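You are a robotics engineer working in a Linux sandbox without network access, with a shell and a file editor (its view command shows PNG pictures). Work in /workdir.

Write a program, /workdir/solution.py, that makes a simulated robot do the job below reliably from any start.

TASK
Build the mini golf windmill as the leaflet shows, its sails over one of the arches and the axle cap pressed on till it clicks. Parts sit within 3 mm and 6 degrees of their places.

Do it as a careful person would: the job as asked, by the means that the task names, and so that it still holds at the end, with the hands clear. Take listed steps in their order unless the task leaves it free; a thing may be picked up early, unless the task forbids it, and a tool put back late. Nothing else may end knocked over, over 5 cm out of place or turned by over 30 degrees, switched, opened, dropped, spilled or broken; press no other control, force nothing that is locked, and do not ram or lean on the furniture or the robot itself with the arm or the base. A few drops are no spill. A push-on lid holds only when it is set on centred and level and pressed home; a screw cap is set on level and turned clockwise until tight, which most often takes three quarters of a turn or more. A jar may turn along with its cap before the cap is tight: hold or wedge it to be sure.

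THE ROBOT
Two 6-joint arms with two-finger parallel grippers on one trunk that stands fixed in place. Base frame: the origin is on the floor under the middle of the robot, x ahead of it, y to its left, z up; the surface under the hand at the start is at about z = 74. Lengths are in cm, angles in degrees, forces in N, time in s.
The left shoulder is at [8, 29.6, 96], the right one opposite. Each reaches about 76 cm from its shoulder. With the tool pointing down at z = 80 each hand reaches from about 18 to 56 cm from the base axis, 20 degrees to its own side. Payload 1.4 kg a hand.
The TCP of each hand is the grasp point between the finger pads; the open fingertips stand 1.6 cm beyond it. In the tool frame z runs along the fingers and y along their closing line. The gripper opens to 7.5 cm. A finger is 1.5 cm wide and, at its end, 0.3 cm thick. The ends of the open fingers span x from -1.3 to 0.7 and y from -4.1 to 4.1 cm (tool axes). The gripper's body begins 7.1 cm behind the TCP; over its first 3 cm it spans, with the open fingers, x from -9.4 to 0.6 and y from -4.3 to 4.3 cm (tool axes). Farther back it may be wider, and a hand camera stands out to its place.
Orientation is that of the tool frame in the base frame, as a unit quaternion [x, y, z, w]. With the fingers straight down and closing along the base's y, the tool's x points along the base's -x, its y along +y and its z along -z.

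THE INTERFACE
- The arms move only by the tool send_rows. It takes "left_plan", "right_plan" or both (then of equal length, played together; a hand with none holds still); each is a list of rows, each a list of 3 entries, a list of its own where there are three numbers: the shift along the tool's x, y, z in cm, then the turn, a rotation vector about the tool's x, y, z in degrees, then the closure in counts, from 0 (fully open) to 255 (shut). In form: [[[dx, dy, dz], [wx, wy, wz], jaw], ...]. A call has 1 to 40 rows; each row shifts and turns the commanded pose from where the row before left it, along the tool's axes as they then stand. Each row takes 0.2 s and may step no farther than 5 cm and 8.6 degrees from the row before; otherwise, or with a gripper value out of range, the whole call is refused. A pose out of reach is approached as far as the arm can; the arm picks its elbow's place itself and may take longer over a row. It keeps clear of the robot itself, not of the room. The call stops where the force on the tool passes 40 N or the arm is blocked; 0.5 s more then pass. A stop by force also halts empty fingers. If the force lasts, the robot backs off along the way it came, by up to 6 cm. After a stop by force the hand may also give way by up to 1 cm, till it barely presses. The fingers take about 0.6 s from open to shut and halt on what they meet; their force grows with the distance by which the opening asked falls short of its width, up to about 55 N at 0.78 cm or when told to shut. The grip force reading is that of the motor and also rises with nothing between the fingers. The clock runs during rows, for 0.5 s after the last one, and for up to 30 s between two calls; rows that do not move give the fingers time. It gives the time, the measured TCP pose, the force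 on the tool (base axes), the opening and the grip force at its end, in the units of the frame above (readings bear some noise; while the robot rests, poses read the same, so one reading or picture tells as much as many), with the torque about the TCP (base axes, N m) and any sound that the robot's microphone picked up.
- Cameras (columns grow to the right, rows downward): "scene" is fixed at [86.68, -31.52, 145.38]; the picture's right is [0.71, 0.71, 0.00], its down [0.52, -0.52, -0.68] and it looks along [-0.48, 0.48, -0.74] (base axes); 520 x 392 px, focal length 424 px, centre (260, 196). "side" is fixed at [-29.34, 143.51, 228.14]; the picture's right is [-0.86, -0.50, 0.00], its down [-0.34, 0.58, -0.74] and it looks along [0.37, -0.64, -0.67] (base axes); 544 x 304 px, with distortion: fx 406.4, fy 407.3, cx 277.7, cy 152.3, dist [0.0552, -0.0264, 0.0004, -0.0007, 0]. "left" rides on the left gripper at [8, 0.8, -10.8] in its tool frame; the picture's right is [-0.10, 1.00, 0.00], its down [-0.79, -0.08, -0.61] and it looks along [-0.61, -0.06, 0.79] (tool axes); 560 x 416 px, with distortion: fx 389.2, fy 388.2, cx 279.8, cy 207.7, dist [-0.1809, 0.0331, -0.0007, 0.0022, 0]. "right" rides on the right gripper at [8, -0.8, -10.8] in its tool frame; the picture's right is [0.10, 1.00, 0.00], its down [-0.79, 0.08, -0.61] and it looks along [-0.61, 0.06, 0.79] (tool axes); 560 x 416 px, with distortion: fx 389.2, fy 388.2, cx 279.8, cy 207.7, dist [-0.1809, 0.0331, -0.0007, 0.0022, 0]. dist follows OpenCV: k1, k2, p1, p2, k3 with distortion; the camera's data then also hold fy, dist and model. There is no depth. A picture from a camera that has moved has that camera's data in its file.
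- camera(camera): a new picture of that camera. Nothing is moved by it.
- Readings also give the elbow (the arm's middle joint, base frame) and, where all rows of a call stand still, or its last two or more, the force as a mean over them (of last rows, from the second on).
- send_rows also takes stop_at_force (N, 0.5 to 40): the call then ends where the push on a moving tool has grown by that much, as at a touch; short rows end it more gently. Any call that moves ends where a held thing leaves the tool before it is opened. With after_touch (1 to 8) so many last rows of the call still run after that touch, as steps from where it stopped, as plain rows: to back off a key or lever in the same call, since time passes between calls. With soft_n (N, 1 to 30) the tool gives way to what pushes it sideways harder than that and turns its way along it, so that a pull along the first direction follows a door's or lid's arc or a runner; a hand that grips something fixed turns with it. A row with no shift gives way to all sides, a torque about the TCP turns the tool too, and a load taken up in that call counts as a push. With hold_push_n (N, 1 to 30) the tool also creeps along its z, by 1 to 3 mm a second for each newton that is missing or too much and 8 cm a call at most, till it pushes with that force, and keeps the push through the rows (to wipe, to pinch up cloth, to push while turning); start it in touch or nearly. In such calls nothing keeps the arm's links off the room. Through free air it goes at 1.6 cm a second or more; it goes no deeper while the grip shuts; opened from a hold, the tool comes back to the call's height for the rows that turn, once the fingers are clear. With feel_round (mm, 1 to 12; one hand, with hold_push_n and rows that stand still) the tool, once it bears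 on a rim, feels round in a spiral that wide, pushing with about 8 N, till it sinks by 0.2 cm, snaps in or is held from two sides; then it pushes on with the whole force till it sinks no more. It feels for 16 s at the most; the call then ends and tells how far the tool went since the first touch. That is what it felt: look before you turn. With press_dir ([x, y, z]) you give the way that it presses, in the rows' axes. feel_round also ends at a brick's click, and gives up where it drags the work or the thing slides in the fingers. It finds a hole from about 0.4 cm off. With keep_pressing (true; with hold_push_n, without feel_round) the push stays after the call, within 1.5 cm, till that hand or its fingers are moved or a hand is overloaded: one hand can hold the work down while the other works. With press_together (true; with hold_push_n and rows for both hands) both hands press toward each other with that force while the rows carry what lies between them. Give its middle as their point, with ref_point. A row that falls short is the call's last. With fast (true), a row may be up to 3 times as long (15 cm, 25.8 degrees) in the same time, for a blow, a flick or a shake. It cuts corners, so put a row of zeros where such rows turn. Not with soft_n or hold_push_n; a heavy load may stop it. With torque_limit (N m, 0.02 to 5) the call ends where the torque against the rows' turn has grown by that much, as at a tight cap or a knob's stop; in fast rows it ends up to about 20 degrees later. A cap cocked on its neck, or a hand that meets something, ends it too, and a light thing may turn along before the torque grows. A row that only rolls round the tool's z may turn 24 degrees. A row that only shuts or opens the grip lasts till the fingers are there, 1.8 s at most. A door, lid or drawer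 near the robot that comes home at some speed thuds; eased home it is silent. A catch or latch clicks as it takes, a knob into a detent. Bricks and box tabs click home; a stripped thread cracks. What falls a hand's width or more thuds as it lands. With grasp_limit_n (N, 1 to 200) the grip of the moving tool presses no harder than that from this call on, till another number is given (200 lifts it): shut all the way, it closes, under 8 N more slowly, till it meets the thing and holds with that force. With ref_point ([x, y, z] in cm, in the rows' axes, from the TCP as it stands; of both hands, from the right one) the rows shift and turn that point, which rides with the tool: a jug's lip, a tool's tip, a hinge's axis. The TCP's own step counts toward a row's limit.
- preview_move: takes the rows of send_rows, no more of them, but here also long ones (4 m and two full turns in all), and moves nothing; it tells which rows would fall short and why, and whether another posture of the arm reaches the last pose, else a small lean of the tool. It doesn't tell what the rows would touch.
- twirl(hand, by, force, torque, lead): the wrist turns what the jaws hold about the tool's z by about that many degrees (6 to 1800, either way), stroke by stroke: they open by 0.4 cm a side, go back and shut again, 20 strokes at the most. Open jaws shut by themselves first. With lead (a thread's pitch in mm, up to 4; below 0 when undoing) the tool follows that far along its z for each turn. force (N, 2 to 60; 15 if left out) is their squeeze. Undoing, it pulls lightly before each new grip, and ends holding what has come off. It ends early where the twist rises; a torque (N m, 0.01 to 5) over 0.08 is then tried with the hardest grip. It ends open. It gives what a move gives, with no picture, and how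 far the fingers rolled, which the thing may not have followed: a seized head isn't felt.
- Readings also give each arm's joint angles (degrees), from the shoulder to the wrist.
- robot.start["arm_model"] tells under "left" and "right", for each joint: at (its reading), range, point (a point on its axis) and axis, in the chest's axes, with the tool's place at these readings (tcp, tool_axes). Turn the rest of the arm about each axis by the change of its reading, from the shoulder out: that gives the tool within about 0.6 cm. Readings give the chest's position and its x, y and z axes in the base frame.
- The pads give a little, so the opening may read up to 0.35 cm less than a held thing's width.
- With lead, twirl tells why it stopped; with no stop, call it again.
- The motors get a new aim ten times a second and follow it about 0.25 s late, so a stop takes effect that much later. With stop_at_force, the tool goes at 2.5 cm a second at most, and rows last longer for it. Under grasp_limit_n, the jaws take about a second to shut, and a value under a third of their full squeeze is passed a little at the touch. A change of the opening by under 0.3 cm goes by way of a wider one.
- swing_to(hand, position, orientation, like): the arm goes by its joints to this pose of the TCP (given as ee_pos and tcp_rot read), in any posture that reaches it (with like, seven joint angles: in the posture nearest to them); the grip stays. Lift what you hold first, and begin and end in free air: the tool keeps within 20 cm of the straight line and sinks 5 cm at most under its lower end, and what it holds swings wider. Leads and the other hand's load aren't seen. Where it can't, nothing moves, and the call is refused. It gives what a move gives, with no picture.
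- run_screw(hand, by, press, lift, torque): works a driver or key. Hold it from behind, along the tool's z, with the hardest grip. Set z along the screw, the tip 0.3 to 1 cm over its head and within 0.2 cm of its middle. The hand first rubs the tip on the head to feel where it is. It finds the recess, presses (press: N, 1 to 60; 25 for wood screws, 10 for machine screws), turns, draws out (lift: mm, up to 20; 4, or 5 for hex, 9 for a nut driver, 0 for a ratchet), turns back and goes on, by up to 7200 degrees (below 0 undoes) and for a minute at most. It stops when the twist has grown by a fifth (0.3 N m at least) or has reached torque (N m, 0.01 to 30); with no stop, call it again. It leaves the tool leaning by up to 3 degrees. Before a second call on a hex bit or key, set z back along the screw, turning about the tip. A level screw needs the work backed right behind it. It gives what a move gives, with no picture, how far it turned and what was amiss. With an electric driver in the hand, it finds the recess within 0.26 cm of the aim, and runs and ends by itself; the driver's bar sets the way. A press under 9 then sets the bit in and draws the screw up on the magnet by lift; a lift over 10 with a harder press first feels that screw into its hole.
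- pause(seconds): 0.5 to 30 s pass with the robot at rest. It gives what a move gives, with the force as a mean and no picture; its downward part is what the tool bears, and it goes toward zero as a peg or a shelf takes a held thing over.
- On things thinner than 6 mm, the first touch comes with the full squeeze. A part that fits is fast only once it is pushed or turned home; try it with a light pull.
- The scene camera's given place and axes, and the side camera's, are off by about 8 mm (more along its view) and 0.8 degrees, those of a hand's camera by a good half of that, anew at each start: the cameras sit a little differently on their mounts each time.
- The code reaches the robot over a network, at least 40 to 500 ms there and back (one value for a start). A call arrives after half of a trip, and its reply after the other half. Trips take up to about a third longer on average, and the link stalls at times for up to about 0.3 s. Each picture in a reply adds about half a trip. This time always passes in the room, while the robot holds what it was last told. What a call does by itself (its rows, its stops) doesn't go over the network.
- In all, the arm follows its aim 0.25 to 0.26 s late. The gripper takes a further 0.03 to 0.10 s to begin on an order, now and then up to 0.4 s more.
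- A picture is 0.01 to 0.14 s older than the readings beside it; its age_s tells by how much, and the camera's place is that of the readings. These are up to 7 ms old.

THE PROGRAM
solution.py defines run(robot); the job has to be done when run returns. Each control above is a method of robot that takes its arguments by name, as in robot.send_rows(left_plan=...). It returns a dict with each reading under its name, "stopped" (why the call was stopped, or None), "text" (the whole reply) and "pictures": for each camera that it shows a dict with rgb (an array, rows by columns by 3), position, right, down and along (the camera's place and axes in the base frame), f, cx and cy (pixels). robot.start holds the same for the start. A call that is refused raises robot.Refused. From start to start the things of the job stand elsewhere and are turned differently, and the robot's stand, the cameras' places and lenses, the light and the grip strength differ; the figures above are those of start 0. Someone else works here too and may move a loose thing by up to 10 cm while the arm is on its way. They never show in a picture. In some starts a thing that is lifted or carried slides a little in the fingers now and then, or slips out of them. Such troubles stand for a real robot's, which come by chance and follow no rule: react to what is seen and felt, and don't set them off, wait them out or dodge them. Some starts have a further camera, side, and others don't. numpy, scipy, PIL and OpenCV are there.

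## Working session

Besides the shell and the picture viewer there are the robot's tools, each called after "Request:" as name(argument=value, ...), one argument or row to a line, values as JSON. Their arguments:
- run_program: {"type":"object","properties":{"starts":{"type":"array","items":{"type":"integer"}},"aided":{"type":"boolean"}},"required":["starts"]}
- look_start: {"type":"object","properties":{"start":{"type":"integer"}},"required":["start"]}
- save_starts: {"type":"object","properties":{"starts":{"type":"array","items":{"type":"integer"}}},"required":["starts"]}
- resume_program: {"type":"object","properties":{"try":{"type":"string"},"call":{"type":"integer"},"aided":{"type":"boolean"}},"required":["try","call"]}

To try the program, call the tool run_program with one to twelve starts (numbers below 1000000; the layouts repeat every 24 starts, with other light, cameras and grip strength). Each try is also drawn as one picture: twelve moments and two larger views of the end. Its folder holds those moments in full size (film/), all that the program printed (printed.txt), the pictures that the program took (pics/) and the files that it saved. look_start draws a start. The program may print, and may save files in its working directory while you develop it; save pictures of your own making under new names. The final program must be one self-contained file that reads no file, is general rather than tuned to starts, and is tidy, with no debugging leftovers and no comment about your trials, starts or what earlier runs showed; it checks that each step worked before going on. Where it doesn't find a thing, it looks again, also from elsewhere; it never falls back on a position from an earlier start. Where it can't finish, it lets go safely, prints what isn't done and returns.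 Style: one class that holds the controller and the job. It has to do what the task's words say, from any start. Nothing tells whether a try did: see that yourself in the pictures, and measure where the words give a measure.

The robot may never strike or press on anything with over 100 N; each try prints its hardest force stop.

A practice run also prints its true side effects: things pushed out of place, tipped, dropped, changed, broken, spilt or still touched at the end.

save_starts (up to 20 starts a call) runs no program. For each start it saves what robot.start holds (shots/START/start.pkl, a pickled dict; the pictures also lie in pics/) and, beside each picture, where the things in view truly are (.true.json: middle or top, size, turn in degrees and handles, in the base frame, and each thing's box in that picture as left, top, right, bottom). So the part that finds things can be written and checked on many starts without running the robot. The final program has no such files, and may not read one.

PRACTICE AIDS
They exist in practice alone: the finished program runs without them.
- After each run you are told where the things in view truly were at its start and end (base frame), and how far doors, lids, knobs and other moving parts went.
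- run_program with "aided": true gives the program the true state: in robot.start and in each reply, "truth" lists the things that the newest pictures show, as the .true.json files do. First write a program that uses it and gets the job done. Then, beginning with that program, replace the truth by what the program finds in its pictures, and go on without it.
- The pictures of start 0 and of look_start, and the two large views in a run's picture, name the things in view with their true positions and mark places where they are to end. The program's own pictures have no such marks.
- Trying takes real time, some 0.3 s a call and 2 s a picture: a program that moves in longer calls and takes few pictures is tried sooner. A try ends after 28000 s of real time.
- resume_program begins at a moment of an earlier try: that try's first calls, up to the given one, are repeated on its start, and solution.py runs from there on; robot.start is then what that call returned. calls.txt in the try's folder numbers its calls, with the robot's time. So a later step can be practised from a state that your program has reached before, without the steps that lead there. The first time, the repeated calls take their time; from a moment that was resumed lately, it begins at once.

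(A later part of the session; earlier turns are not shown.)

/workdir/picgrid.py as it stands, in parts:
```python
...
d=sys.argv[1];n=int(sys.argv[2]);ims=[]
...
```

```bash
cd /workdir && cmp solution.py old/final_2015.py && cmp solution.py runs/057_start288/solution.py && echo same; for d in runs/057_*; do echo "$d: $(tr '\n' '|' < $d/printed.txt | cut -c1-200)"; done; head -5 runs/057_start291/calls.txt | cut -c1-250; grep -il "thud" runs/057_*/calls.txt; grep -ic "snap" runs/057_*/calls.txt
```

```text
same
runs/057_start288: The windmill is built.|
runs/057_start289: The windmill is built.|
runs/057_start291: Setback: the spacer hasn't gone onto the axle|The windmill is built.|
runs/057_start292: The windmill is built.|
runs/057_start293: Setback: the fingers met something on their way to the cap|The windmill is built.|
runs/057_start295: The windmill is built.|
runs/057_start296: The windmill is built.|
runs/057_start297: Setback: the deck isn't seen where it was|The windmill is built.|
runs/057_start300: The windmill is built.|
runs/057_start302: The windmill is built.|
runs/057_start303: The windmill is built.|
runs/057_start306: The windmill is built.|
1 1.8 s camera
2 1.9 s camera
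3 4.1 s swing_to
4 4.2 s preview_move
5 6.3 s send_rows
runs/057_start288/calls.txt:0
runs/057_start289/calls.txt:0
runs/057_start291/calls.txt:0
runs/057_start292/calls.txt:0
runs/057_start293/calls.txt:0
runs/057_start295/calls.txt:0
runs/057_start296/calls.txt:0
runs/057_start297/calls.txt:0
runs/057_start300/calls.txt:0
runs/057_start302/calls.txt:0
runs/057_start303/calls.txt:0
runs/057_start306/calls.txt:0
```

View /workdir/runs/057_start291/film.png

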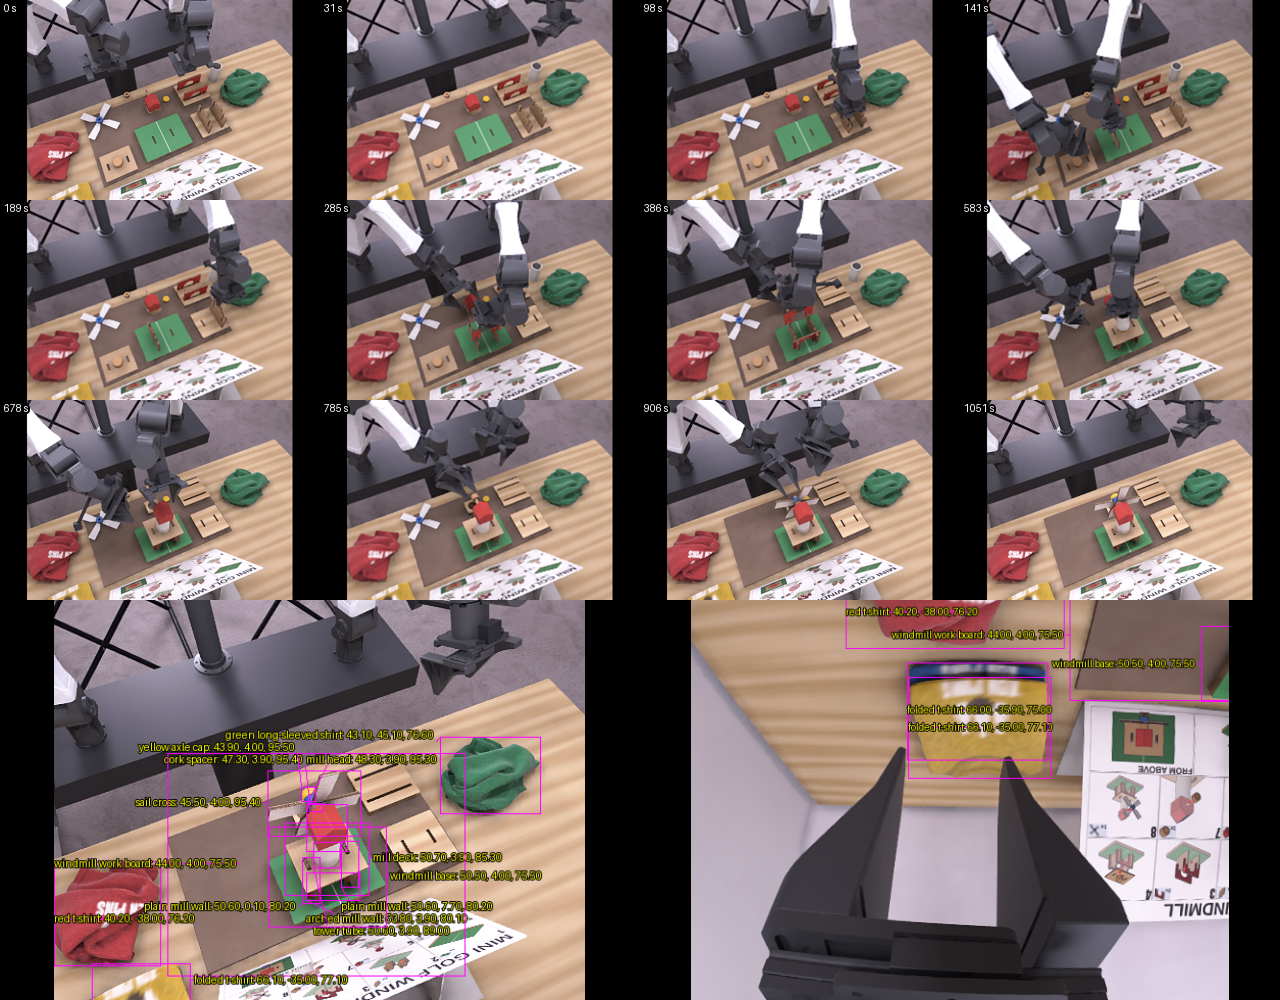

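```bash
cd /workdir && ls runs/057_start297/film runs/057_start293/film | head -40; ls runs/057_start297/pics | grep scene | grep png | tr '\n' ' '; echo; ls runs/057_start293/pics | grep png | tail -75 | tr '\n' ' '; cat picgrid.py
```

```text
runs/057_start293/film:
00_0s.png
01_35s.png
02_136s.png
03_206s.png
04_382s.png
05_531s.png
06_698s.png
07_822s.png
08_905s.png
09_1021s.png
10_1134s.png
11_1212s.png

runs/057_start297/film:
00_0s.png
01_44s.png
02_117s.png
03_160s.png
04_235s.png
05_353s.png
06_424s.png
07_544s.png
08_655s.png
09_735s.png
10_843s.png
11_987s.png
000_scene.png 001_scene.png 011_scene.png 056_scene.png 130_scene.png 213_scene.png 317_scene.png 429_scene.png 438_scene.png 445_scene.png 447_scene.png 452_scene.png 455_scene.png 546_scene.png 622_scene.png 697_scene.png 793_scene.png 886_scene.png 
740_right.png 747_left.png 748_right.png 755_left.png 756_right.png 759_scene.png 760_side.png 767_left.png 774_left.png 787_left.png 788_right.png 789_scene.png 790_side.png 792_left.png 793_right.png 795_left.png 796_right.png 797_scene.png 798_side.png 800_left.png 801_right.png 808_left.png 809_right.png 811_left.png 812_right.png 820_left.png 821_right.png 822_scene.png 823_side.png 825_left.png 826_right.png 828_left.png 829_right.png 830_scene.png 831_side.png 833_left.png 834_right.png 840_left.png 841_right.png 843_left.png 844_right.png 849_left.png 850_right.png 852_left.png 853_right.png 854_scene.png 855_side.png 857_left.png 858_right.png 885_left.png 886_right.png 888_scene.png 889_side.png 896_right.png 902_right.png 914_left.png 915_right.png 923_left.png 924_right.png 934_left.png 935_right.png 942_left.png 943_right.png 948_left.png 949_right.png 977_left.png 978_right.png 980_scene.png 981_side.png 987_right.png 988_scene.png 989_side.png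 991_right.png 998_right.png 999_scene.png import sys,glob,cv2,numpy as np
d=sys.argv[1];n=int(sys.argv[2]);ims=[]
for k in sys.argv[3:]:
    f=glob.glob('runs/%s/pics/%03d_*.png'%(d,int(k)))[0];im=cv2.resize(cv2.imread(f),(420,312),interpolation=cv2.INTER_AREA)
    cv2.putText(im,f.split('/')[-1],(3,14),0,.5,(0,255,255),1);ims.append(im)
while len(ims)%n: ims.append(ims[0]*0)
cv2.imwrite('v/b.png',np.vstack([np.hstack(ims[i:i+n]) for i in range(0,len(ims),n)]))
```

```bash
cd /workdir && python3 picgrid.py 057_start297 3 429 438 455 && cp v/b.png v/c.png; python3 picgrid.py 057_start293 3 980 987 991 ; python3 - <<'E'
import cv2,numpy as np
cv2.imwrite('/workdir/v/d.png',np.vstack([cv2.imread('/workdir/v/c.png'),cv2.imread('/workdir/v/b.png')]))
E
ls runs/057_start293/pics | grep png | grep -E "^1[0-9]{3}" | tr '\n' ' '
```

```text
1000_side.png 1002_right.png 1008_scene.png 1009_side.png 1015_right.png 1019_right.png 1023_right.png 1028_right.png 1029_scene.png 1030_side.png 1032_right.png 1038_right.png 1039_scene.png 1040_side.png 1042_right.png 1054_left.png 1055_right.png 1062_left.png 1063_right.png 1073_left.png 1074_right.png 1081_left.png 1082_right.png 1087_left.png 1089_right.png 1116_left.png 1117_right.png 1123_left.png 1124_right.png 1130_left.png 1131_right.png 1135_left.png 1136_right.png 1143_left.png 1147_left.png 1151_left.png 
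```

View /workdir/v/d.png

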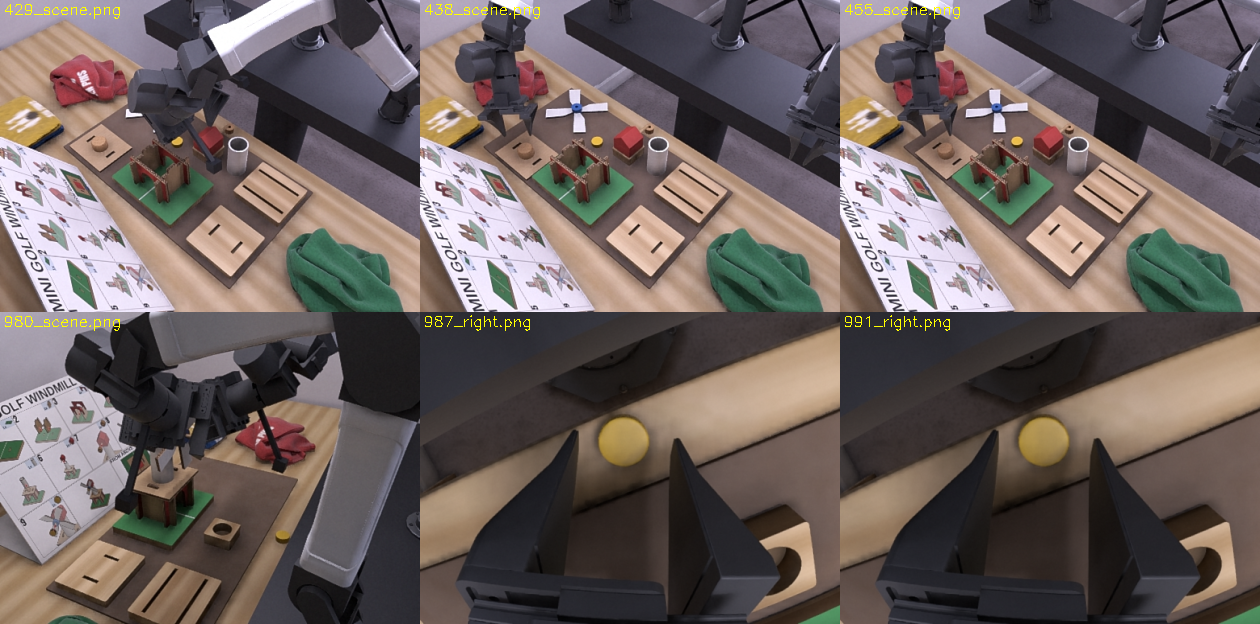

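```bash
cd /workdir && python3 picgrid.py 057_start293 3 998 999 1008 1009 1038 1039
```

```text
(no output)
```

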